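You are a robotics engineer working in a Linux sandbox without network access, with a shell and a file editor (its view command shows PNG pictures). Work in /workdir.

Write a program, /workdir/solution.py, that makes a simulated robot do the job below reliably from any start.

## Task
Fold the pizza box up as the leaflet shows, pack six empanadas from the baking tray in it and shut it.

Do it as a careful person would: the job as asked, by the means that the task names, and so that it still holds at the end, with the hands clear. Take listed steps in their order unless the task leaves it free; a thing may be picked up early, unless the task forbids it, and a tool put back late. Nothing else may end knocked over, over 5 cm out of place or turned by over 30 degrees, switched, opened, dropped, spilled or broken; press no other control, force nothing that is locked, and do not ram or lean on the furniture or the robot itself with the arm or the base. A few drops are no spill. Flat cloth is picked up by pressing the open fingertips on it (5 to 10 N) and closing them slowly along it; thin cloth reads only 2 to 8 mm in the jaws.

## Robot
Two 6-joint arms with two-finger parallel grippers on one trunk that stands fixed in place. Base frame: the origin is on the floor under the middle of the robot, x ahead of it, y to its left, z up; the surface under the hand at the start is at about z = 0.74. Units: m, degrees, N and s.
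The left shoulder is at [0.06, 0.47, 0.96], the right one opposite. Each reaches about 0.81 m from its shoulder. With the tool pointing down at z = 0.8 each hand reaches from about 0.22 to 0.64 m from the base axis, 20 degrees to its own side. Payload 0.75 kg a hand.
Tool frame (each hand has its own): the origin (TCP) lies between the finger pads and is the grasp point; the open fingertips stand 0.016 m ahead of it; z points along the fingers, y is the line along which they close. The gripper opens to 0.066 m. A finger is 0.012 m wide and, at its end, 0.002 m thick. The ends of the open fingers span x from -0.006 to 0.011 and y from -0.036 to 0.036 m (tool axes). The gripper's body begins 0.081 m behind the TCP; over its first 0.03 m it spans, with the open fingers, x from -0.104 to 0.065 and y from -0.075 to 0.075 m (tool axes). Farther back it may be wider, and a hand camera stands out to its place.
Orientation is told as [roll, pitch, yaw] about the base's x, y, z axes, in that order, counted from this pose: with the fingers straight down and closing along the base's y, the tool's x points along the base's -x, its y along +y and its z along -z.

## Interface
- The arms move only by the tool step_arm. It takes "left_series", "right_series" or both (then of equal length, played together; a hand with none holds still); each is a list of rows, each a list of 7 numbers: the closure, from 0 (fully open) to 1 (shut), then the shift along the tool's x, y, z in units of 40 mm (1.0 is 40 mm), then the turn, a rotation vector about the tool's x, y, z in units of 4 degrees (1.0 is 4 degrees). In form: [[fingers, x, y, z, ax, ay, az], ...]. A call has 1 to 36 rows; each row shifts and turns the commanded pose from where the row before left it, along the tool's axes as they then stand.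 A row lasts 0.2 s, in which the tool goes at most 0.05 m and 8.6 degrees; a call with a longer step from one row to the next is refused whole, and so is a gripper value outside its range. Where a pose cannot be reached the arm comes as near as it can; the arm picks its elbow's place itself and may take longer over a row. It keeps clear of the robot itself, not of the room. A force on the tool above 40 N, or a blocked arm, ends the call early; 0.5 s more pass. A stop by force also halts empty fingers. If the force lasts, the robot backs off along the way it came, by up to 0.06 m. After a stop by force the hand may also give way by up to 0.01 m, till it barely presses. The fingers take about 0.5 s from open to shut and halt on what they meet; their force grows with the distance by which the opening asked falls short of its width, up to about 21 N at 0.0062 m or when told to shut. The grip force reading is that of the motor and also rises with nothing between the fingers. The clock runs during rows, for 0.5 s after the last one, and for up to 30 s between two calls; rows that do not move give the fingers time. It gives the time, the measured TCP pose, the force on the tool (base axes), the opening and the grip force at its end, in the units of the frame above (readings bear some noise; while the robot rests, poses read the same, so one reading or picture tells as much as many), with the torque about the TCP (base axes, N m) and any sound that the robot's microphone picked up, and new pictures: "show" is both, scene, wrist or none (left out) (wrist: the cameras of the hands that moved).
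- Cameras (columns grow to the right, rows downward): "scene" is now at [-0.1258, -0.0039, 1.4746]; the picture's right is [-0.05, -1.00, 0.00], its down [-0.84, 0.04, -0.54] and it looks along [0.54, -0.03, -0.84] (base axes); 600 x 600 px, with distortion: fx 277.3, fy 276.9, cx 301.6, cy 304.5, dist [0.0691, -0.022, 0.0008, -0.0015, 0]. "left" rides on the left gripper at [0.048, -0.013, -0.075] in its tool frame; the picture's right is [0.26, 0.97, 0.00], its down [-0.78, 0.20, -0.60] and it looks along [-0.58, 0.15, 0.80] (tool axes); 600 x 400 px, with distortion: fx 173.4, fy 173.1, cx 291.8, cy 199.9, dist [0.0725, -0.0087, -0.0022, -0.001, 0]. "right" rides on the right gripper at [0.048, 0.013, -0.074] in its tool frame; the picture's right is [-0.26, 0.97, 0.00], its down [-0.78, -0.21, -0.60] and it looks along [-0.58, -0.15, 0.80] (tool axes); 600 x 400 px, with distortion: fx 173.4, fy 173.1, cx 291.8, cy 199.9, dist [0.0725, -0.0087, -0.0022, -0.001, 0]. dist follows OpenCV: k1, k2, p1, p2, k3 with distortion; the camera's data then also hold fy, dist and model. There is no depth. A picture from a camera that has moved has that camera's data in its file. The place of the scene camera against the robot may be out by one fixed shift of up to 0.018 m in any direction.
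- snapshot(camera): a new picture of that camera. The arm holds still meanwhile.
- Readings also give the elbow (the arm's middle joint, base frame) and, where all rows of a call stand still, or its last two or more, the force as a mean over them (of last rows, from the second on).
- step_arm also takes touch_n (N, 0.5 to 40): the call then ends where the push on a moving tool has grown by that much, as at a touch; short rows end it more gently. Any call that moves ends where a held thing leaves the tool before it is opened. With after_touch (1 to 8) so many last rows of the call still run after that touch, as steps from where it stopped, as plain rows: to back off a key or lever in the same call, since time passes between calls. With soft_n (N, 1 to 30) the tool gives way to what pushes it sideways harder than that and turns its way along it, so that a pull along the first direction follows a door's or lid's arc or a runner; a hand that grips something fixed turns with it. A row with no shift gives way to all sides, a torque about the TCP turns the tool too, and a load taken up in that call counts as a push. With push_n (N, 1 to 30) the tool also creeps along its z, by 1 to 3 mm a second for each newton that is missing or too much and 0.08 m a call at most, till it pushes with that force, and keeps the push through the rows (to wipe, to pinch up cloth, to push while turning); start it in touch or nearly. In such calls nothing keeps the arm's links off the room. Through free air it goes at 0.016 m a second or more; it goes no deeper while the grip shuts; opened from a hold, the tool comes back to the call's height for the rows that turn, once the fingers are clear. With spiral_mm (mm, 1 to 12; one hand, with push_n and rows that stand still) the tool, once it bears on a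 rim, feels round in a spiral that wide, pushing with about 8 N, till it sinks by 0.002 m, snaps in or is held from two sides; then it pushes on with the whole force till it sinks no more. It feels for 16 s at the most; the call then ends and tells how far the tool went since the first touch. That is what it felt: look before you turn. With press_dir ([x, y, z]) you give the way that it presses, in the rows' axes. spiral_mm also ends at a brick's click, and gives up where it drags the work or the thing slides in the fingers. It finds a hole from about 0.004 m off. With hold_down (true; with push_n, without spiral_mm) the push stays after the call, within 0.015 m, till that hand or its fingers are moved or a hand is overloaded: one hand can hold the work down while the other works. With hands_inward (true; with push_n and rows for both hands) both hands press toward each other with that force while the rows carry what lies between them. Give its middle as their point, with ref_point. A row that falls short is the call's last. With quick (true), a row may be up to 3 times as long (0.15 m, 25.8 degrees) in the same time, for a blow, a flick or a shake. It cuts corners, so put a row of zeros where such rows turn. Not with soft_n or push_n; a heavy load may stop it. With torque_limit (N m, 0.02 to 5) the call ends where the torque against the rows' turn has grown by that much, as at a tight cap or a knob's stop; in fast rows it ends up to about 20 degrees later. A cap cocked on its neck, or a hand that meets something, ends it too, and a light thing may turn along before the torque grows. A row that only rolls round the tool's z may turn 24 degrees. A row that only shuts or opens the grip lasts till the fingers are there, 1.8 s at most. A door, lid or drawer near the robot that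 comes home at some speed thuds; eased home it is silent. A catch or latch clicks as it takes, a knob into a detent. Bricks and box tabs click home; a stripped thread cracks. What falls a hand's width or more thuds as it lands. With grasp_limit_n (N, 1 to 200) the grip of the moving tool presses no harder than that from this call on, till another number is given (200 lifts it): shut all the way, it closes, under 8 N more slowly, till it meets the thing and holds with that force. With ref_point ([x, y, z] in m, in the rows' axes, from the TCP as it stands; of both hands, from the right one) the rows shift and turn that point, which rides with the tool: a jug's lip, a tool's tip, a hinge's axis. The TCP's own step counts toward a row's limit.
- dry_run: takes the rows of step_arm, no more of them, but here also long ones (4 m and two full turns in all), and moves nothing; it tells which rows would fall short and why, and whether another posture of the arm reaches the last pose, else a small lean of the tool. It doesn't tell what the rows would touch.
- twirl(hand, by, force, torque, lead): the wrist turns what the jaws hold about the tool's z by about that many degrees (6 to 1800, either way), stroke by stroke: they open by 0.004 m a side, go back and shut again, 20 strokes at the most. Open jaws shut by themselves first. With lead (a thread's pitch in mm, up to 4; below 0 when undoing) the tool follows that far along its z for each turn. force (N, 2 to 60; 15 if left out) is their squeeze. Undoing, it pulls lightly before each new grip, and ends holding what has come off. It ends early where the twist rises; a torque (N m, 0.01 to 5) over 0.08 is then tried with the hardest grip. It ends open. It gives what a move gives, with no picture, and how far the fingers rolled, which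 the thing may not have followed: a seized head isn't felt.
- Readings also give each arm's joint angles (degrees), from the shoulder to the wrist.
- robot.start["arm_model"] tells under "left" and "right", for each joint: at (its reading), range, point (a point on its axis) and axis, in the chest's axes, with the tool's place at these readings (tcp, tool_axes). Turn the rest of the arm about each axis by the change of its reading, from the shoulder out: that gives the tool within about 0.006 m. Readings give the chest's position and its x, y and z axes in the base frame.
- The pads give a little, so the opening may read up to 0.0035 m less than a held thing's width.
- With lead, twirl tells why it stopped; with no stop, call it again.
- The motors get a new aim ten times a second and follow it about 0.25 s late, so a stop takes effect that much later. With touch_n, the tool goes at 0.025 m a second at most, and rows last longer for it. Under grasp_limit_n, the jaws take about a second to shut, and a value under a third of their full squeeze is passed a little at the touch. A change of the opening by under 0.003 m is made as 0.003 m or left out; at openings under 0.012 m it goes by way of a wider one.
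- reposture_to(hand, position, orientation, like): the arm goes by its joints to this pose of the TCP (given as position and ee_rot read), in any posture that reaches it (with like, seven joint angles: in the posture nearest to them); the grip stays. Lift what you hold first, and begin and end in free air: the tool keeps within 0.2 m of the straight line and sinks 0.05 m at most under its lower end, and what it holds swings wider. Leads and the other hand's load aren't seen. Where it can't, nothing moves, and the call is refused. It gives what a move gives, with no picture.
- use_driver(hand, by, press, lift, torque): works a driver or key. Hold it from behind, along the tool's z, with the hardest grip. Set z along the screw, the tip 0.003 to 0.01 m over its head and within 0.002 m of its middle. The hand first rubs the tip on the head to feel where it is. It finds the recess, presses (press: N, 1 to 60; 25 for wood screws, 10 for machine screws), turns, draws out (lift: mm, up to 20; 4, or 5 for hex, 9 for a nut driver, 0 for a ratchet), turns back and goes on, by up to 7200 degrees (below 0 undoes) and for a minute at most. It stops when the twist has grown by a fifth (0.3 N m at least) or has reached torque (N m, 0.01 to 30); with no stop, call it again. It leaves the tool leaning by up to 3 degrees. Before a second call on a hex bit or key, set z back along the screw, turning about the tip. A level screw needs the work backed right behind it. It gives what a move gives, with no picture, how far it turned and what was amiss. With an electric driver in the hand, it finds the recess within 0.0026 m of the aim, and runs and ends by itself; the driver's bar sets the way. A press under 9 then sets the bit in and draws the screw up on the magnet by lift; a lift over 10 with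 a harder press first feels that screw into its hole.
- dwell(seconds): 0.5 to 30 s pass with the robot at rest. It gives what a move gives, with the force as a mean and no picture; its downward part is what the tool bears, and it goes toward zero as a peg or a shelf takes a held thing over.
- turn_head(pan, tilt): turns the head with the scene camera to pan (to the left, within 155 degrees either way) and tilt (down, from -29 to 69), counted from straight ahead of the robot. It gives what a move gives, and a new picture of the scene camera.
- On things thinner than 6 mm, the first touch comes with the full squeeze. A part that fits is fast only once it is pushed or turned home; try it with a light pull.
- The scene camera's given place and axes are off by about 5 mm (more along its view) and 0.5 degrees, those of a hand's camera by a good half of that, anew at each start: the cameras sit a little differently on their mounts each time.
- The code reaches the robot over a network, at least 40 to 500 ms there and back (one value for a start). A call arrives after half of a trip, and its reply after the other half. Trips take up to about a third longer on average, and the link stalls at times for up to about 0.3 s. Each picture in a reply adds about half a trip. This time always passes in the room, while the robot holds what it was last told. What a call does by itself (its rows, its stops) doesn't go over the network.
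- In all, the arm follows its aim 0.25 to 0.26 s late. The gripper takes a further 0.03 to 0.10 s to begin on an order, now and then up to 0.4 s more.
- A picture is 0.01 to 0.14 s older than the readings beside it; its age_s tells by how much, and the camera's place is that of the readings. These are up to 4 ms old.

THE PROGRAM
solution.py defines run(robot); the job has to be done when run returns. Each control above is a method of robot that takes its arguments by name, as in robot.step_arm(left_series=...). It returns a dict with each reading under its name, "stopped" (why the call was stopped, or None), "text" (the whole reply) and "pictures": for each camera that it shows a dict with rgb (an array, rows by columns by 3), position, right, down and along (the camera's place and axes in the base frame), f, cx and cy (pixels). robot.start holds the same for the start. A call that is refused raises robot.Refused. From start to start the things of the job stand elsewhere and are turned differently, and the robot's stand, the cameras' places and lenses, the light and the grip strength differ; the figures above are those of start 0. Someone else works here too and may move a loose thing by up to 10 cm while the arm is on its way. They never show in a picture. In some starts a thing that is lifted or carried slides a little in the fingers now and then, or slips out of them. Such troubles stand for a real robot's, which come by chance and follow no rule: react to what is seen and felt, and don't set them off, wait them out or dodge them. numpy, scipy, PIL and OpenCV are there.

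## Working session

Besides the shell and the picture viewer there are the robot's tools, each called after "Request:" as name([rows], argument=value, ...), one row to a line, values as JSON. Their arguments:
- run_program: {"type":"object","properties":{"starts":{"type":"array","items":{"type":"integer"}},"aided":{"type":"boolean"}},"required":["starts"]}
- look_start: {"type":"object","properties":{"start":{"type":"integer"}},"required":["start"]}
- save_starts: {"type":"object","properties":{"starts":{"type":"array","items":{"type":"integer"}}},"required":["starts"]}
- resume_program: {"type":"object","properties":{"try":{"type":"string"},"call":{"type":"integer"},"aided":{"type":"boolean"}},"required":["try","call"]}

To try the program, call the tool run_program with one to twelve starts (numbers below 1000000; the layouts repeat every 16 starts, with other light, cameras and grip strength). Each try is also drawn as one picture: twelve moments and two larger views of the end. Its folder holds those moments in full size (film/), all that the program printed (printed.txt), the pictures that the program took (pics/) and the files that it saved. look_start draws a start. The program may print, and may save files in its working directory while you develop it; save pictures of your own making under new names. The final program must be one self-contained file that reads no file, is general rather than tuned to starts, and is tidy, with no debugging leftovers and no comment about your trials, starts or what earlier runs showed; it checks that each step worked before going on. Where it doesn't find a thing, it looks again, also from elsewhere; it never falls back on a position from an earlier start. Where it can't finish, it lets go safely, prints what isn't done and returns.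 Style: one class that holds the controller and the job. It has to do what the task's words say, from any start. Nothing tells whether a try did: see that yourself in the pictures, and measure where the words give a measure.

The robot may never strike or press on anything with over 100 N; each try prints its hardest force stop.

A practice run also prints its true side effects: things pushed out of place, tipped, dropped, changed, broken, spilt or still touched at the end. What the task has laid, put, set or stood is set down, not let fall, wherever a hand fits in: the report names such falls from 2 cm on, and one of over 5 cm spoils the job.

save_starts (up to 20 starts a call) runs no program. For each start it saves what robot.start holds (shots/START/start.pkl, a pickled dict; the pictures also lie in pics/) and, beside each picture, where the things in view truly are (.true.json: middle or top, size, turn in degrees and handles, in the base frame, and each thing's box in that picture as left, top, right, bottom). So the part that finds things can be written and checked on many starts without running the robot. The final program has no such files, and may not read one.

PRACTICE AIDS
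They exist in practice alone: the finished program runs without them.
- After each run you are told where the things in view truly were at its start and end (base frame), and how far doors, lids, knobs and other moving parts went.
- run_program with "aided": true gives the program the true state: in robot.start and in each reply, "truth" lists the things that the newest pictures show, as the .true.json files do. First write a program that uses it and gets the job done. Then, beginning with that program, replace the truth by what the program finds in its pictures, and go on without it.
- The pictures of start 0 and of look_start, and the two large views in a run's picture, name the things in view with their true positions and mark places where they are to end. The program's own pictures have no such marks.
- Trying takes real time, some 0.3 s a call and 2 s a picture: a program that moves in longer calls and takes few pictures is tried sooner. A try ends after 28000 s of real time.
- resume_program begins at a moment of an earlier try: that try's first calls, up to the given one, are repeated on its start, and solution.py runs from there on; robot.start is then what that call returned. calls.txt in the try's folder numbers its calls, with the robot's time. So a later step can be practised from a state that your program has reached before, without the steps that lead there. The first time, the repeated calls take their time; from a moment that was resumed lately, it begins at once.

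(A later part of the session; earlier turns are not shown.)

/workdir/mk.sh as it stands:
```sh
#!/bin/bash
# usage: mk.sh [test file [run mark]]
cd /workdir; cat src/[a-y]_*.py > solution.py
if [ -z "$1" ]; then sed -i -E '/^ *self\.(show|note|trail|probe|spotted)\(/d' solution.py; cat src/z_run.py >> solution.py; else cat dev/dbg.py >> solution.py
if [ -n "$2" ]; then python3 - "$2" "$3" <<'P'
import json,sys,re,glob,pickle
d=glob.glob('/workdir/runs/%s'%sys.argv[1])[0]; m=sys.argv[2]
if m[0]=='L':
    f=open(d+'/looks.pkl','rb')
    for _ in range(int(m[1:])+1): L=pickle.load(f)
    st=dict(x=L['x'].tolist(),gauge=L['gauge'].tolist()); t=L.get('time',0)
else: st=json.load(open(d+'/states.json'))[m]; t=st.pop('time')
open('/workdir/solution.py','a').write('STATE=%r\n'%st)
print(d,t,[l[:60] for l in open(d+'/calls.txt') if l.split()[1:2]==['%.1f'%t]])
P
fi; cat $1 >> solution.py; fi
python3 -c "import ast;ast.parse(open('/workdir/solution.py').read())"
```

```bash
cd /workdir && cat src/f_walls.py src/g_lid.py src/h_pack.py src/i_job.py dev/dbg.py dev/t.py
```

```text
    # ---- the walls: one hand holds the box, the other folds
    def hold(self, h, x, y, lean):
        self.hover(h, lambda: at(self.spot(x, y, 0.08), rot(X, SIDE[h] * lean) @ self.box()[1] @ DOWN))
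        self.pin_box(h, x, y, lean)

    def pin_box(self, h, x, y, lean):
        """Presses the box on the table with the shut fingers, leaning away from the other hand."""
        pose = lambda z: at(self.spot(x, y, z), rot(X, SIDE[h] * lean) @ self.box()[1] @ DOWN)
        self.over(h, pose(0.02), jaws=0)
        self.settle(h, tries=1)
        self.go(h, pose(0.003), load=(Z * 4, tip()), step=0.006)
        self.go(h, at(self.point(h, tip()), self.aim[h][1]), load=(Z * 15, tip()), rows=3)
        self.show('hold', h)

    def clamp(self, h, s):
        """Takes a side wall between the fingers and presses the box down."""
        pose = lambda z: at(self.spot(s * 0.1085, -0.085, z), tool(-Z, -self.box()[1] @ X))
        for _ in range(3):
            self.hover(h, lambda: pose(0.08))
            self.go(h, pose(0.063), jaws=0.044)
            self.settle(h, tries=1)
            self.go(h, pose(0.018))
            self.settle(h, tries=1)
            self.grip(h, 0)
            self.go(h, self.aim[h], load=(Z * 8, tip()), rows=2)
            self.show('clamp', h)
            if 0.0004 < self.width(h) < 0.008:
                self.x[ANGLE['side', s]] = np.radians(89)
                return
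            self.release(h)
        raise GiveUp('a side wall cannot be gripped')

    def release(self, h):
        self.go(h, self.aim[h], rows=2)
        self.grip(h, 0.03)
        self.rise(h)

    def sweep(self, h, name, want):
        """Turns an ear inward with the shut fingers until it stays at about that angle."""
        s, end, t = name[1], 1 if name[0] == 'front ear' else -1, np.array([0.0025, 0, -0.004])

        def pose(angle, z=0.049):
            arm = lambda a: rot(Z, a) @ [0.011, 0.036, 0] + [0.1065, 0.1085, 0]
            far = max((self.spot(*arm(a) * [s, end, 0]) for a in (-30, 30, 90, 160)),
                      key=lambda p: np.linalg.norm(p - shoulder(h)))
            return at(self.spot(*arm(angle) * [s, end, 0] + Z * z), leaning(h, far, 8), t)
        guesses, top = (), 12 + want / 0.59
        for _ in range(4):
            self.hover(h, lambda: pose(40, 0.12), guesses)
            start = self.angle(name)
            if start > want - 5:
                return
            first = min(start, 60) - 30
            self.go(h, pose(first, 0.09), jaws=0)
            self.go(h, pose(first))
            self.settle(h, tries=1)
            self.go(h, *[pose(a) for a in np.r_[np.arange(first + 12, top, 12), top]])
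            self.settle(h, tries=1)
            self.probe(h, name)
            self.go(h, *[pose(a) for a in np.arange(top - 20, 60, -20)], pose(60), pose(55, 0.09))
            guesses, top = self.expect(name, want, max(start, want - 35), want + 10), min(top + 7, 174)
            guesses += [{name: start}]
        raise GiveUp(f'an ear does not stay in: {name}')

    def front(self, dy, z, angle=0, r=0):
        """A place dy inside the front crease and z above it, and from there r along a panel at that angle."""
        return self.spot(-0.02, 0.111 - dy + r * np.cos(np.radians(angle)), CARD / 2 + z + r * np.sin(np.radians(angle)))

    def scoop(self, h):
        """Slides a finger under the raised front edge and swings the whole front up."""
        _, n, _, side, lean = self.hinge('front', 0)
        outer, E = tip(-side, WIDE), self.front(-0.112, 0)
        self.over(h, at(E + Z * 0.012, lean(-40), outer), jaws=WIDE)
        self.settle(h, tries=2)
        self.go(h, at(E - Z * 0.001, lean(-40), outer), load=(Z * 2, outer), step=0.004)
        E[2] = self.point(h, outer)[2]
        self.go(h, at(E - n * 0.02, lean(-40), outer), load=(Z * 2, outer), step=0.003)
        self.show('under', h, -side)
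        for part in np.split(np.arange(4.0, 92, 5), 3):
            self.go(h, *[at(self.front(0, 0, a - 1.3, 0.086), lean(a / 6 - 40), outer) for a in part],
                    load=(rot(np.cross(n, Z), part[-1] - 90) @ n * 2, outer), step=0.008)
        self.probe(h, 'front')
        p, R = self.aim[h]
        self.go(h, (p + n * 0.03, R), (p + n * 0.07 + Z * 0.02, R), (p + n * 0.07 + Z * 0.04, R))

    def roll(self, h):
        """Stands the front wall up, turns the inner wall down behind it and squeezes the two together."""
        _, n, _, side, lean = self.hinge('front', 0)
        inner, first = tip(side, WIDE), min(60, self.angle('front')) - 12
        poses = [at(self.front(0, 0, a - 2.6, 0.088), lean(-25), inner) for a in np.linspace(first, 90, 6)]
        self.over(h, (poses[0][0] + n * 0.03, poses[0][1]), 0.88, WIDE)
        self.go(h, *poses, step=0.01)
        self.settle(h, tries=1)
        for a, r in ((120, 0.042), (145, 0.04), (160, 0.038)):
            self.go(h, at(self.front(0, 0.049, a - 3, r), lean(-30), inner), step=0.005,
                    load=(rot(np.cross(n, Z), a - 90) @ n * 0.25 / r, inner))
        for dy, z, a, force in ((36, 61, -30, 7), (26, 57, -30, 10), (20, 54, -30, 12), (20, 51, -30, 13), (30, 49, -25, 9),
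                                (42, 47, -20, 7), (48, 41, -12, 6), (46, 31, -5, 6), (42, 23, 0, 7), (36, 17, 0, 9),
                                (31, 11, 0, 12), (29, 3, 0, 14)):
            w = (dy / 1000 + CARD / 2) / np.cos(np.radians(a))
            self.press(h, at(self.front(dy / 1000, z / 1000), lean(a), tip(side, w)), jaws=[w - 0.001], rows=4,
                       load=(Z * force + n, tip(side, w)))
            self.note('%d,%d:w%.0f/F%.0f' % (dy, z, (self.width(h) - w) * 1000, self.force(h)[2]))
            self.probe(h, 'top', 'inner') if z in (51, 41, 3) else 0
        p, R = self.aim[h]
        self.go(h, (p, R), rows=3, load=(Z * 2, tip()))
        for w in (0.024, 0.018, 0.012, 0.006, 0.002, 0.002):
            self.press(h, (p + n * (0.03 - np.clip(self.width(h), 0.009, w + 0.008)) / 2, R), jaws=[w], rows=5, load=(Z, tip()))
        self.show('squeezed', h)
        self.probe(h, 'top', 'inner')
        p = at(np.r_[self.point(h, tip())[:2], self.front(0, 0.002)[2]], R)[0]
        for force in (22, 14):
            self.go(h, (p, R), load=(Z * force, tip()), rows=3)
        self.show('down', h)
        for w in (0.005, 0.008, 0.011, 0.014, 0.018):
            self.press(h, (p, R), jaws=[w], load=(Z * 14, tip()), rows=5)
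        self.grip(h, 0.03)
        self.rise(h)

    def seat(self, h):
        """Presses on the front wall's top, so that the inner wall's tabs go home."""
        pose = lambda z: at(self.spot(0, 0.1065, z), tool(-Z, self.box()[1] @ X))
        self.over(h, pose(0.068), jaws=0.05)
        self.settle(h, tries=2)
        self.go(h, pose(0.053), load=(Z * 5, tip()), step=0.005)
        P = self.point(h, tip())
        for force in (12, 20, 28):
            self.go(h, at(P - Z * 0.001, self.aim[h][1]), load=(Z * force, tip()), rows=3)
        self.show('seat', h)
        self.probe(h, 'top', 'inner')
        self.rise(h)

    # ---- the lid
    def on_lid(self, back, lid, r, up=0.0):
        """A place on the lid's middle line, r from its crease and up from it on the inside."""
        p = rot(-X, back) @ (rot(-X, lid) @ [0, -r, up] - Y * 0.0505)
        return self.spot(*p + [0, -0.112, CARD / 2])

    def hoist(self, h):
        """Takes the lid by its flap and raises it, so that the back wall is creased and the lid stays off the table."""
        _, n, _, side, lean = self.hinge('flap', 0)

        def pose(angle, lid=0, off=0.0):
            R = rot(np.cross(self.box()[1] @ -Y, Z), angle + max(62, self.angle('flap')) - 90)
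            return at(self.on_lid(angle - lid, lid, 0.2095) + R @ Z * (0.018 + off),
                      R @ rot(n, np.interp(angle, [45, 75], [0, 18])) @ self.hinge('flap', 0)[4](0))
        self.hover(h, lambda: pose(self.angle('back'), off=0.07))
        start = self.angle('back')
        self.go(h, pose(start, off=0.04), jaws=0.04)
        self.settle(h, tries=2)
        self.go(h, pose(start))
        self.settle(h, tries=1)
        self.grip(h, 0, grasp_limit_n=10)
        self.show('flap', h)
        self.go(h, *[pose(a, min(13, 0.45 * (a - start))) for a in np.linspace(start + 5, 80, 17)], step=0.012)
        self.probe(h, 'back', 'lid', 'flap')
        self.go(h, *[pose(a) for a in np.arange(70, 23, -4)], step=0.012)
        self.grip(h, 0.04, grasp_limit_n=200)
        self.go(h, pose(26, off=0.07))

    def swing(self, h, stop):
        """Carries the lid over on the back of one hand's shut fingers, while the other keeps the box from sliding."""
        B = self.box()[1]
        brace = lambda y, z: at(self.spot(0, y, z), tool(-Z - self.box()[1] @ Y, self.box()[1] @ Y))
        self.hover(stop, lambda: brace(0.126, 0.11), z=0.88)
        self.go(stop, brace(0.126, 0.03), jaws=0, grasp_limit_n=200)
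        self.settle(stop, tries=1)
        self.go(stop, brace(0.116, 0.03))
        R, start = self.hinge('flap', 0)[4](-45), self.angle('back') + self.angle('lid') - 3

        def pose(angle):
            lid = max(min(12, 0.2 * angle), angle - 90)
            return at(self.on_lid(angle - lid, lid, np.interp(angle, [110, 140], [0.188, 0.1]), -0.003), R)
        self.over(h, at(self.on_lid(0, 0, 0.26, 0.03), R), 0.95, 0)
        self.go(h, pose(start))
        self.go(h, *[pose(a) for a in np.linspace(start + 4, 125, 28)], step=0.012)
        self.probe(stop, 'back', 'lid', 'flap', ('wing', 1), ('wing', -1))
        self.go(h, *[pose(a) for a in np.linspace(129, 150, 7)], step=0.012)
        self.show('swung', h)
        self.probe(stop, 'back', 'lid', 'flap', ('wing', 1), ('wing', -1))

    def tuck(self, h, other):
        """Lowers the lid with one finger while the second bends the flap in behind the front wall."""
        _, n, _, side, lean = self.hinge('front', 0)
        top = lambda lid: self.on_lid(90, lid, 0.185, -0.002)

        def pinch(lid, place, load):
            gap = place - top(lid)
            w = np.linalg.norm(gap)
            self.press(h, at(top(lid), lean(np.degrees(np.arcsin(gap[2] / w))), tip(side, w)), jaws=[min(w, WIDE)],
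                       step=0.004, rows=3, load=(load, tip(-side, w)))
            self.note('%d:w%.0f' % (lid, (self.width(h) - w) * 1000))
            self.probe(h, 'back', 'lid', 'flap')
        inner, (p, R) = tip(side, 0.056), self.aim[h]
        self.go(h, (p + n * 0.04 + Z * 0.01, R), (p + n * 0.08 + Z * 0.12, R), at(top(60) + n * 0.06 + Z * 0.03, lean(-15), inner),
                at(top(60) + Z * 0.02, lean(-15), inner), jaws=[0, 0, 0.056, 0.056])
        self.settle(h, tries=1)
        self.go(h, at(top(64), lean(-15), inner), step=0.008)
        (p, R), Q, T = self.aim[other], self.spot(0, -0.126, 0.02), tool(-Z * 0.866 + n * 0.5, self.box()[1] @ X)
        self.go(other, (p - R[:, 2] * 0.04, R), at(Q - n * 0.03 + Z * 0.1, T), at(Q - n * 0.02, T), at(Q + n * 0.004, T), jaws=0.05)
        for lid, flap, d in ((68, 75, 0.03), (72, 92, 0.028), (76, 97, 0.026), (80, 95, 0.025), (82, 92, 0.022), (84, 88, 0.017)):
            down = self.box()[1] @ rot(-X, 90 + lid + flap) @ [0, -d, -0.002]
            pinch(lid, self.on_lid(90, lid, 0.2095) + down, n * 3 + Z * 3 * (lid > 79))
        for lid, y in ((86, 0.112), (87, 0.135)):
            pinch(lid, self.spot(0, y, 0.056), Z * 2)
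        inner = tip(side, WIDE)
        self.go(h, at(top(89), lean(-12), inner), jaws=[WIDE], step=0.004, load=(Z * 6, inner))
        self.probe(h, 'back', 'lid', 'flap')
        p, R = self.aim[other]
        self.go(other, (p - n * 0.03, R))
        self.rise(other)
        p, R = self.aim[h]
        self.go(h, (p + Z * 0.02, R), step=0.004)
        self.rise(h, 0.9)

    # ---- the empanadas
    def stock(self, h):
        """The empanadas that the head sees outside the box and inside it."""
        c, B = self.box()
        found = [e for e in pastries(self.view('scene'), self.x) if np.linalg.norm((e[0] - shoulder(h))[:2]) < 0.72]
        inside = [max(abs((e[0] - c) @ B)) < 0.105 for e in found]
        return [e for e, i in zip(found, inside) if not i], [e for e, i in zip(found, inside) if i]

    def take(self, h, place, along, lean):
        """Grips an empanada softly across its width; gives the tool point that stands for its foot, or None."""
        t = np.array([0, 0, 0.012])

        def pose(z):
            u = along if along @ (place - shoulder(h)) > 0 else -along
            poses = [at(place + Z * (self.x[3] + 0.0095 + 0.007 * np.sin(np.radians(a))),
                        rot(np.cross(u, Z), a) @ tool(-Z, np.cross(Z, u)), t) for a in (lean, lean - 10, lean + 12, lean + 24)]
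            p, R = next((p for p in poses if all(reachable(h, (p[0] + Z * k, p[1])) for k in (0, 0.12))), poses[0])
            return p + Z * z, R
        for _ in range(3):
            self.over(h, pose(0.07), 0.87, WIDE)
            near = [e for e in pastries(self.view(h), self.x) if np.linalg.norm(e[0] - place) < 0.04]
            if not near:
                return None
            old, (place, along) = place, min(near, key=lambda e: np.linalg.norm(e[0] - place))
            if np.linalg.norm(place - old) < 0.015:
                break
        self.spotted(place, along)
        self.go(h, pose(0.035), jaws=0.058)
        self.settle(h, tries=2)
        self.go(h, pose(0), step=0.012)
        self.settle(h, tries=1)
        self.grip(h, 0, grasp_limit_n=4)
        self.show('got', h)
        foot = (place + Z * (self.x[3] + 0.004) - self.pose(h)[0]) @ self.pose(h)[1]
        self.rise(h, 0.83)
        return foot if self.width(h) > 0.015 else None

    def put(self, h, foot, x, y, lean):
        """Sets the held empanada down in the box, lengthwise; tells whether it was still in the fingers."""
        def pose(z):
            u = self.box()[1] @ -Y
            return at(self.spot(x, y, z + CARD), rot(np.cross(u, Z), lean) @ tool(-Z, np.cross(Z, u)), foot)
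        self.hover(h, lambda: pose(0.07), z=0.83, jaws=None)
        if self.width(h) < 0.015:
            return False
        self.go(h, pose(0.02))
        self.settle(h, tries=1)
        self.go(h, pose(0), step=0.008)
        self.settle(h, tries=1)
        self.show('set', h)
        self.grip(h, self.width(h) + 0.014)
        self.rise(h, 0.84)
        return True

    # ---- the job
    def side_walls(self):
        self.crease(('side', -1), 0, 83, np.array([0.412, -0.175, 0]))
        self.crease(('side', 1), 0, 83, np.array([0.4, -0.175, 0]))

    def front_edge(self):
        self.crease('top', -0.02, 9, np.array([0.37, -0.18, 0]))
        self.bring(np.array([0.378, -0.113, 0]))

    def front_ears(self):
        self.front_edge()
        for s in (1, -1):
            self.clamp('right', s)
            self.sweep('left', ('front ear', s), 88)
            self.release('right')
            self.x[ANGLE['side', s]] = np.radians(83)

    def raise_front(self):
        for attempt in range(3):
            self.park('left')
            if attempt:
                self.x[[ANGLE['top'], ANGLE['inner']]] = 0
                self.front_edge()
            self.bring(np.array([0.375, -0.115, 0]))
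            self.hold('right', -0.02, -0.03, 30)
            self.hover('left', lambda: at(self.front(-0.085, 0.08), self.hinge('front', 0)[4](-25)))
            self.scoop('left')
            self.look('left', guesses=self.expect('front', 39, 0, 54))
            if self.angle('front') > 20:
                return
            self.rise('right')
        raise GiveUp('the front does not come up')

    def lock_front(self):
        states = [dict(front=a, top=b, inner=c) for a, b, c in ((90, 80, 100), (52, 50, 60), (52, 30, 30), (52, 5, 10))]
        self.roll('left')
        self.park('right')
        self.x[[ANGLE[k] for k in states[0]]] = np.radians(list(states[0].values()))
        self.look('left', guesses=states)
        if self.angle('front') < 80:
            raise GiveUp('the front wall does not lock')
        self.seat('left')
        for name in ('front', 'top', 'inner', ('side', 1), ('side', -1), ('front ear', 1), ('front ear', -1)):
            self.x[ANGLE[name]] = np.radians(90)

    def back_ears(self):
        self.hold('left', 0, 0.05, 30)
        for s in (1, -1):
            self.sweep('right', ('back ear', s), 90)
        self.park('left')

    def lid_flaps(self):
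        self.crease(('wing', -1), -0.27, 91, np.array([0.395, -0.05, 0]))
        self.crease(('wing', 1), -0.25, 91, np.array([0.385, -0.04, 0]))
        self.crease('flap', 0, 58, np.array([0.365, -0.04, 0]))

    def back_wall(self):
        self.bring(np.array([0.355, -0.015, 0]))
        for _ in range(3):
            self.rise('right', 0.88)
            self.go('right', (self.aim['right'][0] - Y * 0.1, self.aim['right'][1]))
            self.hold('left', 0, 0.04, 25)
            self.hoist('right')
            self.rise('left')
            self.look('right', guesses=self.expect('back', 20, 0, 36))
            if self.angle('back') > 12:
                self.park('right')
                return
        raise GiveUp('the lid does not come up')

    def pack(self):
        h, free = 'left', [(x, y, lean) for y, lean in ((-0.045, 20), (0.035, 8)) for x in (0.052, 0, -0.052)]
        for _ in range(16):
            if not free:
                return
            self.park(h)
            outside, inside = self.stock(h)
            self.note('stock %d/%d' % (len(outside), len(inside)))
            if not outside:
                continue
            foot = self.take(h, *min(outside, key=lambda e: np.linalg.norm(e[0] - shoulder(h))), free[0][2])
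            if foot is not None and self.put(h, foot, *free[0]):
                free.pop(0)
        raise GiveUp(f'{len(free)} of the empanadas are not in the box')

    def shut(self):
        self.swing('right', 'left')
        self.tuck('left', 'right')
        self.park('left')
        self.park('right')
        self.x[[ANGLE[k] for k in ('back', 'lid', 'flap')]] = np.radians(90)
        self.look(guesses=self.expect('lid', 90, 50, 95))

    def steps(self):
        return [('find the blank', self.survey), ('fold the side walls up', self.side_walls),
                ('fold the front ears in', self.front_ears), ('fold the front wall up', self.raise_front),
                ('lock the inner wall', self.lock_front), ('fold the back ears in', self.back_ears),
                ('fold the wings and the flap up', self.lid_flaps), ('fold the back wall up', self.back_wall),
                ('pack the empanadas', self.pack), ('shut the lid', self.shut)]


import pickle, json
TRUTH={'front':'front wall','top':'wall top','inner':'inner wall','back':'back wall','lid':'lid','flap':'lid flap'}
for _s,_n in ((1,'left '),(-1,'right ')):
    for _a,_b in (('side','side'),('front ear','front ear'),('back ear','back ear'),('wing','lid wing')): TRUTH[_a,_s]=_n+_b
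SHORT={k:(k if isinstance(k,str) else ''.join(w[0] for w in k[0].split())+'+-'[k[1]<0]) for k in TRUTH}
_match=match; LAST={}
def match(*a,**k):
    r=_match(*a,**k); LAST['share']=r[2]; LAST['n']=LAST.get('n',0)+1; return r
class Dev(Job):
    def __init__(s,robot,state=None):
        Job.__init__(s,robot); s.seen={}; s.looks=[]; s.count={}; s.buf=[]; s.gauge=np.zeros(2); s.states={}; s.logf=open('log.txt','w'); s.calls=0
        if state:
            for k,v in state.items(): setattr(s,k,np.array(v) if isinstance(v,list) else v)
            for h in SIDE: s.resync(h)
            for h in SIDE: s.reposture(h,s.pose(h)[0]+Z*0.003,s.pose(h)[1])
    def log(s,*a): print(*a,file=s.logf,flush=True)
    def note(s,t): s.buf.append(t)
    def mark(s,name):
        s.states[name]=dict(time=s.now['time'],x=s.x.tolist(),gauge=s.gauge.tolist(),**{k:np.array(getattr(s,k)).tolist() for k in ('food',) if hasattr(s,k)}); json.dump(s.states,open('states.json','w')); s.log('== %s t=%.1f'%(name,s.now['time']))
    def play(s,plans,**k):
        ok=Job.play(s,plans,**k)
        ex=[l for l in s.now['text'].split('\n') if not l.startswith(('time','left_','right_','chest','head','stops so far','left joints','right joints'))]
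        if ex: s.note('>>%s'%[e[:300] if 'reach' in e else 'slip' if 'left the tool' in e else 'FORCE' if 'passed its' in e else e[:70] for e in ex])
        return ok
    def view(s,name):
        v=Job.view(s,name); s.count[name]=s.count.get(name,0)+1
        for x in s.now.get('truth',[]): s.seen[x['name']]=dict(x,t=s.now['time'])
        s.vs=getattr(s,'vs',[])[-3:]+[dict(name=name,pose=s.read(name) if name in SIDE else None,pic={k:(cv2.imencode('.png',a)[1] if k=='rgb' else a) for k,a in s.now['pictures'][name].items()},truth=s.now.get('truth'))]
        return v
    def ang(s,n): return s.seen.get('pizza box '+TRUTH[n],{'now':0})['now']
    def survey(s):
        Job.survey(s)
        if 'pizza box' in s.seen: s.gauge=s.x[:2]-s.seen['pizza box']['centre'][:2]
        s.log('survey',(s.gauge*1000).round(1),*[np.degrees(s.x[OFFSET[h]]).round(1) for h in SIDE],*[(s.x[MOUNT[h]][:3]*1000).round(1) for h in MOUNT],round(s.x[3]*1000,1))
    def look(s,*hands,guesses=()):
        x0=s.x.copy(); LAST['n']=0; ok=Job.look(s,*hands,guesses=guesses); moved={n for g in guesses for n in g}; b=s.seen.get('pizza box')
        with open('looks.pkl','ab') as f: pickle.dump(dict(time=s.now['time'],x0=x0,x=s.x.copy(),guesses=guesses,views=s.vs[-1-len(hands):],seen=dict(s.seen),gauge=s.gauge),f)
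        s.looks.append(0)
        if s.buf: s.log('   ',' '.join(s.buf)); s.buf=[]
        an=' '.join('%s=%.0f'%(SHORT[n],s.angle(n))+('[%.0f]'%s.ang(n) if b else '') for n in ANGLE if n in (moved or {}) or b and abs(s.angle(n)-s.ang(n))>4)
        s.log('L%d t%.0f %s%.2f%s (%.0f %.0f %.1f)'%(len(s.looks)-1,s.now['time'],''.join(h[0] for h in hands),LAST['share'],'*'*(LAST['n']-1),*s.x[:2]*1000,np.degrees(s.x[2])),'e(%.0f %.0f %.0f)'%(*(s.x[:2]-s.gauge-b['centre'][:2])*1000,(np.degrees(s.x[2])-b['yaw'])%360-180) if b else '',an)
        return ok
    def trail(s,h,a,w,P,n,side):
        T=s.point(h,tip(side,s.width(h))); s.note('%d:%.0f/%.0f/%.0f,%.0f/%.0f,z%.1f'%(a,(s.width(h)-w)*1000,s.now[h+'_grip_force'],s.force(h)[2],s.force(h)@n,(T-P)@n*1000,(T[2]-s.box()[0][2])*1000))
    def probe(s,h,*names):
        if not PROBE: return
        r=s.robot.snapshot(camera=h); T={x['name']:x for x in r.get('truth',[])}; b=T.get('pizza box')
        s.note('[%s %s]'%(' '.join('%.0f'%T['pizza box '+TRUTH[n]]['now'] if 'pizza box '+TRUTH[n] in T else '?' for n in names),b and '%.0f,%.0f'%tuple((b['centre'][:2]+s.gauge-s.x[:2])*1000)))
    def spotted(s,p,u):
        E=[t for t in s.now.get('truth',[]) if t['name']=='empanada']
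        if E:
            e=min(E,key=lambda e:np.linalg.norm(e['centre'][:2]-p[:2])); d=(p[:2]-e['centre'][:2])*1000
            s.note('emp(%.0f %.0f) d(%.0f %.0f %.0f)'%(*p[:2]*1000,*d,(np.degrees(np.arctan2(u[1],u[0]))-e['yaw']+90)%180-90))
    def show(s,tag,h,side=0):
        t=tip(side,s.width(h)); f=lambda v:'(%s)'%' '.join('%.0f'%x for x in v); c,B=s.box()
        s.log('   ',tag,h[0],'tip',f((s.point(h,t)-c)@B*1000),'err',f((s.point(h,t)-s.aim[h][0]-s.aim[h][1]@t)*1000),'F',f(s.force(h)),'w%.1f/%.0f g%.0f'%(s.width(h)*1000,s.jaws[h]*1000,s.now[h+'_grip_force']),*s.buf); s.buf=[]
    def steps_from(s,a,b=99):
        try:
            for i,(what,step) in list(enumerate(s.steps()))[a:b+1]:
                step(); s.log('   ',*s.buf); s.buf=[]; s.mark(str(i))
        except (GiveUp,s.robot.Refused) as e: s.log('GIVEUP',what,e)
        except Exception as e:
            import traceback; s.log('ERROR',traceback.format_exc()[-900:])
        finally: s.log('   ',*s.buf)
STATE=None; PROBE=True
def run(robot):
    Dev(robot,STATE).steps_from(0)
```

```bash
cd /workdir && ./mk.sh dev/t.py && python3 dev/mock.py 0 7 2>&1 | tail -8; ./mk.sh dev/t.py
```

```text
0 calls 648 rows 2711 pics 123
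   front_ears>sweep near 0.168
7 calls 647 rows 2678 pics 123
   front_ears>sweep near 0.168
```

Request:
run_program(starts=[32,34,35,39,42,44], aided=true)

```text
start 32: the program ran to its end; ended at 281 s after 216 calls; force stops 3, the hardest at 40 N; side effects: none; picture: runs/078_start32/film.png
truly, at the start (base frame, m): pizza box middle [0.43, -0.1, 0.741], turned -180.0 degrees; empanada middle [0.49, 0.329, 0.757], turned -161.0 degrees; pizza box inside top [0.43, -0.102, 0.743], turned -180.0 degrees; empanada middle [0.427, 0.233, 0.757], turned 10.0 degrees; empanada middle [0.407, 0.307, 0.757], turned 21.0 degrees; empanada middle [0.51, 0.255, 0.757], turned 18.0 degrees; empanada middle [0.593, 0.277, 0.757], turned -168.0 degrees; empanada middle [0.574, 0.351, 0.757], turned 8.0 degrees; pizza box right side middle [0.299, -0.1, 0.741], turned to 0.0 degrees (shut 90.0, open 0.0); pizza box right front ear middle [0.299, 0.037, 0.741], turned to -0.0 degrees (shut 90.0, open 0.0); pizza box front wall middle [0.43, 0.036, 0.741], turned to -0.0 degrees (shut 90.0, open 0.0); baking tray middle [0.5, 0.292, 0.746], turned -75.0 degrees; pizza box wall top middle [0.43, 0.064, 0.741], turned to 0.0 degrees (shut 90.0, open 0.0); pizza box inner wall middle [0.43, 0.091, 0.741], turned to 0.0 degrees (shut 90.0, open 0.0); pizza box right back ear middle [0.299, -0.236, 0.741], turned to 0.0 degrees (shut 90.0, open 0.0); pizza box back wall middle [0.43, -0.237, 0.741], turned to -0.0 degrees (shut 90.0, open 0.0)
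truly, at the end (base frame, m): pizza box middle [0.489, -0.173, 0.741], turned 175.0 degrees; empanada middle [0.49, 0.329, 0.757], turned -161.0 degrees; pizza box inside top [0.489, -0.175, 0.743], turned 175.0 degrees; empanada middle [0.427, 0.233, 0.757], turned 10.0 degrees; empanada middle [0.407, 0.307, 0.757], turned 21.0 degrees; empanada middle [0.51, 0.255, 0.757], turned 18.0 degrees; empanada middle [0.593, 0.277, 0.757], turned -168.0 degrees; empanada middle [0.574, 0.351, 0.757], turned 8.0 degrees; pizza box right side middle [0.38, -0.164, 0.766], turned to 82.9 degrees (shut 90.0, open 0.0); pizza box right back ear middle [0.366, -0.299, 0.766], turned to -2.8 degrees (shut 90.0, open 0.0); pizza box right front ear middle [0.39, -0.027, 0.766], turned to -3.0 degrees (shut 90.0, open 0.0); pizza box back wall middle [0.477, -0.309, 0.741], turned to -0.0 degrees (shut 90.0, open 0.0); pizza box front wall middle [0.501, -0.038, 0.742], turned to 0.0 degrees (shut 90.0, open 0.0); pizza box wall top middle [0.503, -0.01, 0.742], turned to -0.0 degrees (shut 90.0, open 0.0); pizza box inner wall middle [0.506, 0.017, 0.742], turned to -0.0 degrees (shut 90.0, open 0.0); pizza box left side middle [0.619, -0.185, 0.742], turned to 0.2 degrees (shut 90.0, open 0.0)
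truly, parts that move: pizza box right side turns from 90 (shut) to 0 (open) degrees: 0 at the start, 0 to 142.2 on the way, 82.9 at the end; pizza box right front ear turns from 90 (shut) to 0 (open) degrees: -0 at the start, -13.5 to 0.2 on the way, -3 at the end; pizza box front wall turns from 90 (shut) to 0 (open) degrees: -0 at the start, -0 to 0.4 on the way, 0 at the end; pizza box wall top turns from 90 (shut) to 0 (open) degrees: 0 at the start, 0 to 0 on the way, -0 at the end; pizza box inner wall turns from 90 (shut) to 0 (open) degrees: 0 at the start, 0 to 0 on the way, -0 at the end; pizza box right back ear turns from 90 (shut) to 0 (open) degrees: 0 at the start, -13.8 to 0.1 on the way, -2.8 at the end; pizza box back wall turns from 90 (shut) to 0 (open) degrees: -0 at the start, -0.2 to 0.2 on the way, -0 at the end; pizza box left side turns from 90 (shut) to 0 (open) degrees: 0 at the start, 0 to 0.2 on the way, 0.2 at the end

start 34: the program ran to its end; ended at 1679 s after 1453 calls; force stops 19, the hardest at 44 N; side effects: none; picture: runs/078_start34/film.png
truly, at the start (base frame, m): pizza box middle [0.43, -0.1, 0.741], turned -180.0 degrees; empanada middle [0.496, 0.244, 0.757], turned -11.0 degrees; pizza box inside top [0.43, -0.102, 0.743], turned -180.0 degrees; empanada middle [0.579, 0.223, 0.757], turned 163.0 degrees; empanada middle [0.412, 0.265, 0.757], turned -19.0 degrees; empanada middle [0.514, 0.318, 0.757], turned 170.0 degrees; empanada middle [0.598, 0.297, 0.757], turned -21.0 degrees; empanada middle [0.431, 0.339, 0.757], turned -8.0 degrees; pizza box right side middle [0.299, -0.1, 0.741], turned to 0.0 degrees (shut 90.0, open 0.0); pizza box right front ear middle [0.299, 0.037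, 0.741], turned to -0.0 degrees (shut 90.0, open 0.0); pizza box front wall middle [0.43, 0.036, 0.741], turned to -0.0 degrees (shut 90.0, open 0.0); pizza box wall top middle [0.43, 0.064, 0.741], turned to 0.0 degrees (shut 90.0, open 0.0); pizza box inner wall middle [0.43, 0.091, 0.741], turned to 0.0 degrees (shut 90.0, open 0.0); pizza box right back ear middle [0.299, -0.236, 0.741], turned to 0.0 degrees (shut 90.0, open 0.0); baking tray middle [0.505, 0.281, 0.746], turned -104.0 degrees; pizza box back wall middle [0.43, -0.237, 0.741], turned to -0.0 degrees (shut 90.0, open 0.0)
truly, at the end (base frame, m): pizza box inside top [0.296, -0.059, 0.743], turned -176.0 degrees; baking tray middle [0.505, 0.281, 0.746], turned -104.0 degrees; pizza box back wall middle [0.305, -0.169, 0.766], turned to 89.4 degrees (shut 90.0, open 0.0)
truly, parts that move: pizza box right side turns from 90 (shut) to 0 (open) degrees: 0 at the start, 0 to 142.1 on the way, 84.5 at the end; pizza box right front ear turns from 90 (shut) to 0 (open) degrees: -0 at the start, -16.4 to 166.4 on the way, 72.1 at the end; pizza box front wall turns from 90 (shut) to 0 (open) degrees: -0 at the start, -0.2 to 93.5 on the way, 9.9 at the end; pizza box wall top turns from 90 (shut) to 0 (open) degrees: 0 at the start, 0 to 104.5 on the way, 53.6 at the end; pizza box inner wall turns from 90 (shut) to 0 (open) degrees: 0 at the start, -1.2 to 54.3 on the way, 24.8 at the end; pizza box right back ear turns from 90 (shut) to 0 (open) degrees: 0 at the start, -16.3 to 154.2 on the way, 101.9 at the end; pizza box back wall turns from 90 (shut) to 0 (open) degrees: -0 at the start, -1 to 92 on the way, 89.4 at the end; pizza box left side turns from 90 (shut) to 0 (open) degrees: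 0 at the start, 0 to 145.4 on the way, 89.1 at the end

start 35: the program ran to its end; ended at 1791 s after 1439 calls; force stops 10, the hardest at 42 N; side effects: none; picture: runs/078_start35/film.png
truly, at the start (base frame, m): pizza box middle [0.38, -0.05, 0.741], turned -180.0 degrees; empanada middle [0.501, 0.237, 0.757], turned -179.0 degrees; pizza box inside top [0.38, -0.052, 0.743], turned -180.0 degrees; empanada middle [0.416, 0.245, 0.757], turned -1.0 degrees; empanada middle [0.337, 0.328, 0.757], turned -8.0 degrees; empanada middle [0.33, 0.252, 0.757], turned 168.0 degrees; empanada middle [0.422, 0.32, 0.757], turned 178.0 degrees; empanada middle [0.508, 0.313, 0.757], turned 170.0 degrees; pizza box right side middle [0.249, -0.05, 0.741], turned to 0.0 degrees (shut 90.0, open 0.0); pizza box front wall middle [0.38, 0.086, 0.741], turned to -0.0 degrees (shut 90.0, open 0.0); pizza box wall top middle [0.38, 0.114, 0.741], turned to 0.0 degrees (shut 90.0, open 0.0); pizza box back wall middle [0.38, -0.187, 0.741], turned to -0.0 degrees (shut 90.0, open 0.0); pizza box right front ear middle [0.249, 0.087, 0.741], turned to -0.0 degrees (shut 90.0, open 0.0); pizza box left side middle [0.511, -0.05, 0.741], turned to 0.0 degrees (shut 90.0, open 0.0); pizza box inner wall middle [0.38, 0.141, 0.741], turned to 0.0 degrees (shut 90.0, open 0.0); pizza box right back ear middle [0.249, -0.186, 0.741], turned to 0.0 degrees (shut 90.0, open 0.0)
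truly, at the end (base frame, m): pizza box middle [0.38, -0.048, 0.742], turned 176.0 degrees; empanada middle [0.501, 0.237, 0.757], turned -179.0 degrees; pizza box inside top [0.38, -0.05, 0.743], turned 176.0 degrees; empanada middle [0.416, 0.245, 0.757], turned -1.0 degrees; empanada middle [0.337, 0.328, 0.757], turned -8.0 degrees; empanada middle [0.33, 0.252, 0.757], turned 168.0 degrees; empanada middle [0.422, 0.32, 0.757], turned 178.0 degrees; empanada middle [0.508, 0.313, 0.757], turned 170.0 degrees; pizza box right lid wing middle [0.259, -0.31, 0.761], turned to 92.1 degrees (shut 90.0, open 0.0); pizza box lid middle [0.36, -0.315, 0.741], turned to 0.0 degrees (shut 90.0, open 0.0); pizza box lid flap middle [0.351, -0.434, 0.757], turned to 48.3 degrees (shut 90.0, open 0.0); pizza box left lid wing middle [0.46, -0.326, 0.761], turned to 94.9 degrees (shut 90.0, open 0.0); pizza box back wall middle [0.37, -0.184, 0.741], turned to -0.0 degrees (shut 90.0, open 0.0); pizza box right back ear middle [0.293, -0.15, 0.766], turned to 89.3 degrees (shut 90.0, open 0.0); pizza box left back ear middle [0.451, -0.162, 0.766], turned to 90.7 degrees (shut 90.0, open 0.0); pizza box right side middle [0.274, -0.04, 0.766], turned to 89.1 degrees (shut 90.0, open 0.0)
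truly, parts that move: pizza box right side turns from 90 (shut) to 0 (open) degrees: 0 at the start, 0 to 141.2 on the way, 89.1 at the end; pizza box front wall turns from 90 (shut) to 0 (open) degrees: -0 at the start, -0.1 to 91.5 on the way, 89.4 at the end; pizza box wall top turns from 90 (shut) to 0 (open) degrees: 0 at the start, 0 to 94.8 on the way, 89.1 at the end; pizza box back wall turns from 90 (shut) to 0 (open) degrees: -0 at the start, -0.7 to 1.1 on the way, -0 at the end; pizza box right front ear turns from 90 (shut) to 0 (open) degrees: -0 at the start, -13.8 to 163.2 on the way, 89.6 at the end; pizza box left side turns from 90 (shut) to 0 (open) degrees: 0 at the start, 0 to 148.6 on the way, 89.1 at the end; pizza box inner wall turns from 90 (shut) to 0 (open) degrees: 0 at the start, -1 to 109.3 on the way, 90.1 at the end; pizza box right back ear turns from 90 (shut) to 0 (open) degrees: 0 at the start, -13.8 to 169.6 on the way, 89.3 at the end

start 39: the program ran to its end; ended at 352 s after 193 calls; force stops 3, the hardest at 40 N; side effects: pizza box is still touched; picture: runs/078_start39/film.png
truly, at the start (base frame, m): pizza box middle [0.38, -0.15, 0.741], turned -180.0 degrees; empanada middle [0.4, 0.216, 0.757], turned -8.0 degrees; pizza box inside top [0.38, -0.152, 0.743], turned -180.0 degrees; empanada middle [0.485, 0.199, 0.757], turned 174.0 degrees; empanada middle [0.5, 0.273, 0.757], turned 163.0 degrees; empanada middle [0.316, 0.233, 0.757], turned 161.0 degrees; empanada middle [0.331, 0.307, 0.757], turned -15.0 degrees; empanada middle [0.416, 0.29, 0.757], turned 171.0 degrees; pizza box right front ear middle [0.249, -0.013, 0.741], turned to -0.0 degrees (shut 90.0, open 0.0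); pizza box front wall middle [0.38, -0.014, 0.741], turned to -0.0 degrees (shut 90.0, open 0.0); pizza box wall top middle [0.38, 0.014, 0.741], turned to 0.0 degrees (shut 90.0, open 0.0); pizza box inner wall middle [0.38, 0.041, 0.741], turned to 0.0 degrees (shut 90.0, open 0.0); pizza box right side middle [0.249, -0.15, 0.741], turned to 0.0 degrees (shut 90.0, open 0.0); pizza box left front ear middle [0.511, -0.013, 0.741], turned to -0.0 degrees (shut 90.0, open 0.0); baking tray middle [0.408, 0.253, 0.746], turned 78.0 degrees; pizza box left side middle [0.511, -0.15, 0.741], turned to 0.0 degrees (shut 90.0, open 0.0)
truly, at the end (base frame, m): pizza box middle [0.335, -0.617, 1.064], turned 103.0 degrees; empanada middle [0.4, 0.216, 0.757], turned -8.0 degrees; pizza box inside top [0.333, -0.616, 1.065], turned 103.0 degrees; empanada middle [0.485, 0.199, 0.757], turned 174.0 degrees; empanada middle [0.5, 0.273, 0.757], turned 163.0 degrees; empanada middle [0.316, 0.233, 0.757], turned 161.0 degrees; empanada middle [0.331, 0.307, 0.757], turned -15.0 degrees; empanada middle [0.416, 0.29, 0.757], turned 171.0 degrees; pizza box right side middle [0.32, -0.538, 0.965], turned to 32.9 degrees (shut 90.0, open 0.0); pizza box right front ear middle [0.456, -0.528, 0.952], turned to 0.1 degrees (shut 90.0, open 0.0); pizza box right back ear middle [0.185, -0.548, 0.978], turned to 0.1 degrees (shut 90.0, open 0.0); pizza box front wall middle [0.47, -0.607, 1.052], turned to 0.3 degrees (shut 90.0, open 0.0); pizza box back wall middle [0.2, -0.628, 1.077], turned to -2.8 degrees (shut 90.0, open 0.0); pizza box wall top middle [0.498, -0.605, 1.049], turned to 0.0 degrees (shut 90.0, open 0.0); pizza box inner wall middle [0.525, -0.603, 1.047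], turned to -0.0 degrees (shut 90.0, open 0.0); pizza box left side middle [0.35, -0.687, 1.174], turned to 0.1 degrees (shut 90.0, open 0.0)
truly, parts that move: pizza box right front ear turns from 90 (shut) to 0 (open) degrees: -0 at the start, -0 to 0.2 on the way, 0.1 at the end; pizza box front wall turns from 90 (shut) to 0 (open) degrees: -0 at the start, -0 to 0.9 on the way, 0.3 at the end; pizza box wall top turns from 90 (shut) to 0 (open) degrees: 0 at the start, 0 to 0 on the way, 0 at the end; pizza box inner wall turns from 90 (shut) to 0 (open) degrees: 0 at the start, 0 to 0 on the way, -0 at the end; pizza box right side turns from 90 (shut) to 0 (open) degrees: 0 at the start, 0 to 66.2 on the way, 32.9 at the end; pizza box left front ear turns from 90 (shut) to 0 (open) degrees: -0 at the start, -0 to 0.5 on the way, 0.4 at the end; pizza box left side turns from 90 (shut) to 0 (open) degrees: 0 at the start, 0 to 0.1 on the way, 0.1 at the end; pizza box right back ear turns from 90 (shut) to 0 (open) degrees: 0 at the start, 0 to 0.1 on the way, 0.1 at the end

start 42: the program ran to its end; ended at 1724 s after 1090 calls; force stops 8, the hardest at 42 N; side effects: none; picture: runs/078_start42/film.png
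truly, at the start (base frame, m): pizza box middle [0.38, -0.15, 0.741], turned -180.0 degrees; empanada middle [0.288, 0.28, 0.757], turned -1.0 degrees; pizza box inside top [0.38, -0.152, 0.743], turned -180.0 degrees; empanada middle [0.374, 0.282, 0.757], turned -175.0 degrees; empanada middle [0.376, 0.206, 0.757], turned 6.0 degrees; empanada middle [0.46, 0.284, 0.757], turned 177.0 degrees; empanada middle [0.462, 0.208, 0.757], turned -172.0 degrees; empanada middle [0.29, 0.204, 0.757], turned 175.0 degrees; pizza box front wall middle [0.38, -0.014, 0.741], turned to -0.0 degrees (shut 90.0, open 0.0); pizza box wall top middle [0.38, 0.014, 0.741], turned to 0.0 degrees (shut 90.0, open 0.0); pizza box inner wall middle [0.38, 0.041, 0.741], turned to 0.0 degrees (shut 90.0, open 0.0); pizza box right front ear middle [0.249, -0.013, 0.741], turned to -0.0 degrees (shut 90.0, open 0.0); pizza box right side middle [0.249, -0.15, 0.741], turned to 0.0 degrees (shut 90.0, open 0.0); baking tray middle [0.375, 0.244, 0.746], turned 92.0 degrees; pizza box left front ear middle [0.511, -0.013, 0.741], turned to -0.0 degrees (shut 90.0, open 0.0); pizza box left side middle [0.511, -0.15, 0.741], turned to 0.0 degrees (shut 90.0, open 0.0)
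truly, at the end (base frame, m): pizza box inside top [0.358, -0.012, 0.743], turned 179.0 degrees; baking tray middle [0.375, 0.231, 0.746], turned 93.0 degrees
truly, parts that move: pizza box front wall turns from 90 (shut) to 0 (open) degrees: -0 at the start, -0.2 to 91.3 on the way, 89.4 at the end; pizza box wall top turns from 90 (shut) to 0 (open) degrees: 0 at the start, -0.1 to 98 on the way, 87.9 at the end; pizza box inner wall turns from 90 (shut) to 0 (open) degrees: 0 at the start, -1.2 to 109.5 on the way, 91.2 at the end; pizza box right front ear turns from 90 (shut) to 0 (open) degrees: -0 at the start, -11.6 to 167 on the way, 89.6 at the end; pizza box right side turns from 90 (shut) to 0 (open) degrees: 0 at the start, 0 to 141 on the way, 90 at the end; pizza box left front ear turns from 90 (shut) to 0 (open) degrees: -0 at the start, -30.2 to 163.9 on the way, 89.6 at the end; pizza box left side turns from 90 (shut) to 0 (open) degrees: 0 at the start, 0 to 147.5 on the way, 89.4 at the end; pizza box back wall turns from 90 (shut) to 0 (open) degrees: -0 at the start, -1.2 to 90.6 on the way, 87.5 at the end

start 44: the program ran to its end; ended at 1821 s after 1251 calls; force stops 10, the hardest at 44 N; side effects: none; picture: runs/078_start44/film.png
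truly, at the start (base frame, m): pizza box middle [0.43, -0.1, 0.741], turned -180.0 degrees; empanada middle [0.446, 0.317, 0.757], turned -175.0 degrees; pizza box inside top [0.43, -0.102, 0.743], turned -180.0 degrees; empanada middle [0.448, 0.241, 0.757], turned 6.0 degrees; empanada middle [0.534, 0.244, 0.757], turned -172.0 degrees; empanada middle [0.363, 0.238, 0.757], turned 175.0 degrees; empanada middle [0.36, 0.314, 0.757], turned -1.0 degrees; empanada middle [0.532, 0.32, 0.757], turned 177.0 degrees; pizza box right front ear middle [0.299, 0.037, 0.741], turned to -0.0 degrees (shut 90.0, open 0.0); pizza box front wall middle [0.43, 0.036, 0.741], turned to -0.0 degrees (shut 90.0, open 0.0); pizza box wall top middle [0.43, 0.064, 0.741], turned to 0.0 degrees (shut 90.0, open 0.0); pizza box right side middle [0.299, -0.1, 0.741], turned to 0.0 degrees (shut 90.0, open 0.0); pizza box inner wall middle [0.43, 0.091, 0.741], turned to 0.0 degrees (shut 90.0, open 0.0); pizza box left front ear middle [0.561, 0.037, 0.741], turned to -0.0 degrees (shut 90.0, open 0.0); pizza box left side middle [0.561, -0.1, 0.741], turned to 0.0 degrees (shut 90.0, open 0.0); pizza box right back ear middle [0.299, -0.236, 0.741], turned to 0.0 degrees (shut 90.0, open 0.0)
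truly, at the end (base frame, m): baking tray middle [0.447, 0.277, 0.746], turned 92.0 degrees
truly, parts that move: pizza box right front ear turns from 90 (shut) to 0 (open) degrees: -0 at the start, -20.1 to 167.8 on the way, 89.6 at the end; pizza box front wall turns from 90 (shut) to 0 (open) degrees: -0 at the start, -0.2 to 90.7 on the way, 89.5 at the end; pizza box wall top turns from 90 (shut) to 0 (open) degrees: 0 at the start, 0 to 90.2 on the way, 81.4 at the end; pizza box right side turns from 90 (shut) to 0 (open) degrees: 0 at the start, 0 to 143.5 on the way, 89.2 at the end; pizza box inner wall turns from 90 (shut) to 0 (open) degrees: 0 at the start, 0 to 109.5 on the way, 97.7 at the end; pizza box left front ear turns from 90 (shut) to 0 (open) degrees: -0 at the start, -26.8 to 166.2 on the way, 89.6 at the end; pizza box left side turns from 90 (shut) to 0 (open) degrees: 0 at the start, 0 to 146.2 on the way, 89.2 at the end; pizza box right back ear turns from 90 (shut) to 0 (open) degrees: 0 at the start, -20.1 to 166.9 on the way, 89.7 at the end
```

```bash
cd /workdir; ls runs | tail -7
```

```text
077_start23
078_start32
078_start34
078_start35
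078_start39
078_start42
078_start44
```

```bash
cd /workdir/runs; ls -la --time-style=full-iso 078_*/log.txt | awk '{print $5,$7,$9}'; for s in 32 39; do echo "#### $s"; cut -c1-420 078_start$s/log.txt | tail -14; done; for s in 34 35 42 44; do echo "### $s"; grep -E "^==|GIVEUP|ERROR" 078_start$s/log.txt | tr '\n' ' '; echo; done
```

```text
1369 10:39:20.407884922 078_start32/log.txt
17357 11:20:44.177556501 078_start34/log.txt
13284 11:20:48.239971170 078_start35/log.txt
1705 10:43:26.635876623 078_start39/log.txt
9922 11:19:29.471967847 078_start42/log.txt
12531 11:20:35.047970613 078_start44/log.txt
#### 32
    d10 2:0/16/34,14/1,z4.5 >>['FORCE'] 5:-0/0/-0,-4/1,z5.3 9:-10/0/24,13/7,z4.5 [0 7,-1]
L4 t158 r0.76 (422 -170 2.6) e(-1 3 -0) s-=3[0]
    d11 >>['FORCE'] 2:0/0/0,-3/1,z5.0 5:-8/0/24,11/6,z4.8 [1 6,-3]
L5 t175 r0.76 (427 -171 2.1) e(-1 2 0) s-=3[1]
    d14 2:-0/20/31,13/1,z4.7 5:-3/13/31,12/3,z4.7 9:-4/12/32,16/4,z4.7 13:-4/12/31,15/5,z4.9 18:-4/14/30,15/6,z4.9 24:-4/12/30,15/7,z5.1 31:-4/8/29,16/8,z5.1 38:-5/10/29,17/8,z5.2 [51 3,-2] >>['slip']
L6 t200 r0.72 (434 -171 1.4) e(-0 2 0) s-=23[22]
    >>['slip'] 81:-5/0/15,-2/4,z5.7 [63 8,-4]
L7 t223 r0.64 (449 -170 -0.5) e(-0 3 1) s-=39[40]
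    148:-4/0/21,8/11,z5.4 [136 -1,-3]
L8 t254 r0.70 (461 -172 -1.6) e(-1 2 0) s-=79[77]
    >>['slip'] 148:-3/6/11,-6/4,z6.0 [142 4,-1]
L9 t279 r0.70 (495 -173 -4.8) e(-1 2 0) s-=82[83]
GIVEUP fold the side walls up a place is out of reach
   
#### 39
L6 t270 r0.06* (430 -173 -1.7) e(21 -0 -1) s-=38[33]
L7 t274 r0.10* (430 -173 -1.7) e(23 1 -3) s-=38[33]
L8 t282 r0.03* (430 -173 -1.7) e(101 444 85) s-=38[33]
L9 t292 r0.05* (430 -173 -1.7) e(21 -6 -6) s-=38[33]
L10 t297 r0.11* (430 -173 -1.7) e(22 -6 -7) s-=38[33]
L11 t305 r0.05* (430 -173 -1.7) e(97 445 81) s-=38[33]
L12 t314 r0.05* (430 -173 -1.7) e(18 -9 -9) s-=38[33]
L13 t320 r0.10* (430 -173 -1.7) e(21 -8 -10) s-=38[33]
L14 t328 r0.06* (430 -173 -1.7) e(95 443 78) s-=38[33]
L15 t337 r0.05* (430 -173 -1.7) e(19 -11 -12) s-=38[33]
L16 t342 r0.10* (430 -173 -1.7) e(20 -11 -13) s-=38[33]
L17 t351 r0.04* (430 -173 -1.7) e(91 444 76) s-=38[33]
GIVEUP fold the side walls up the box is not where it should be
   
### 34
== 0 t=87.3 == 1 t=478.4 == 2 t=606.5 == 3 t=639.7 == 4 t=711.4 == 5 t=772.1 == 6 t=1387.9 == 7 t=1438.9 == 8 t=1611.8 == 9 t=1679.3 
### 35
== 0 t=97.8 == 1 t=687.3 == 2 t=824.9 == 3 t=861.3 == 4 t=948.6 == 5 t=1001.8 GIVEUP fold the wings and the flap up a crease does not fold: flap 
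### 42
== 0 t=106.7 == 1 t=550.2 == 2 t=706.1 == 3 t=748.0 == 4 t=845.7 == 5 t=908.1 == 6 t=1336.1 == 7 t=1412.4 == 8 t=1638.8 == 9 t=1723.2 
### 44
== 0 t=103.2 == 1 t=449.3 == 2 t=603.9 == 3 t=644.0 == 4 t=738.1 == 5 t=796.3 == 6 t=1460.7 == 7 t=1525.0 == 8 t=1737.5 == 9 t=1820.1 
```

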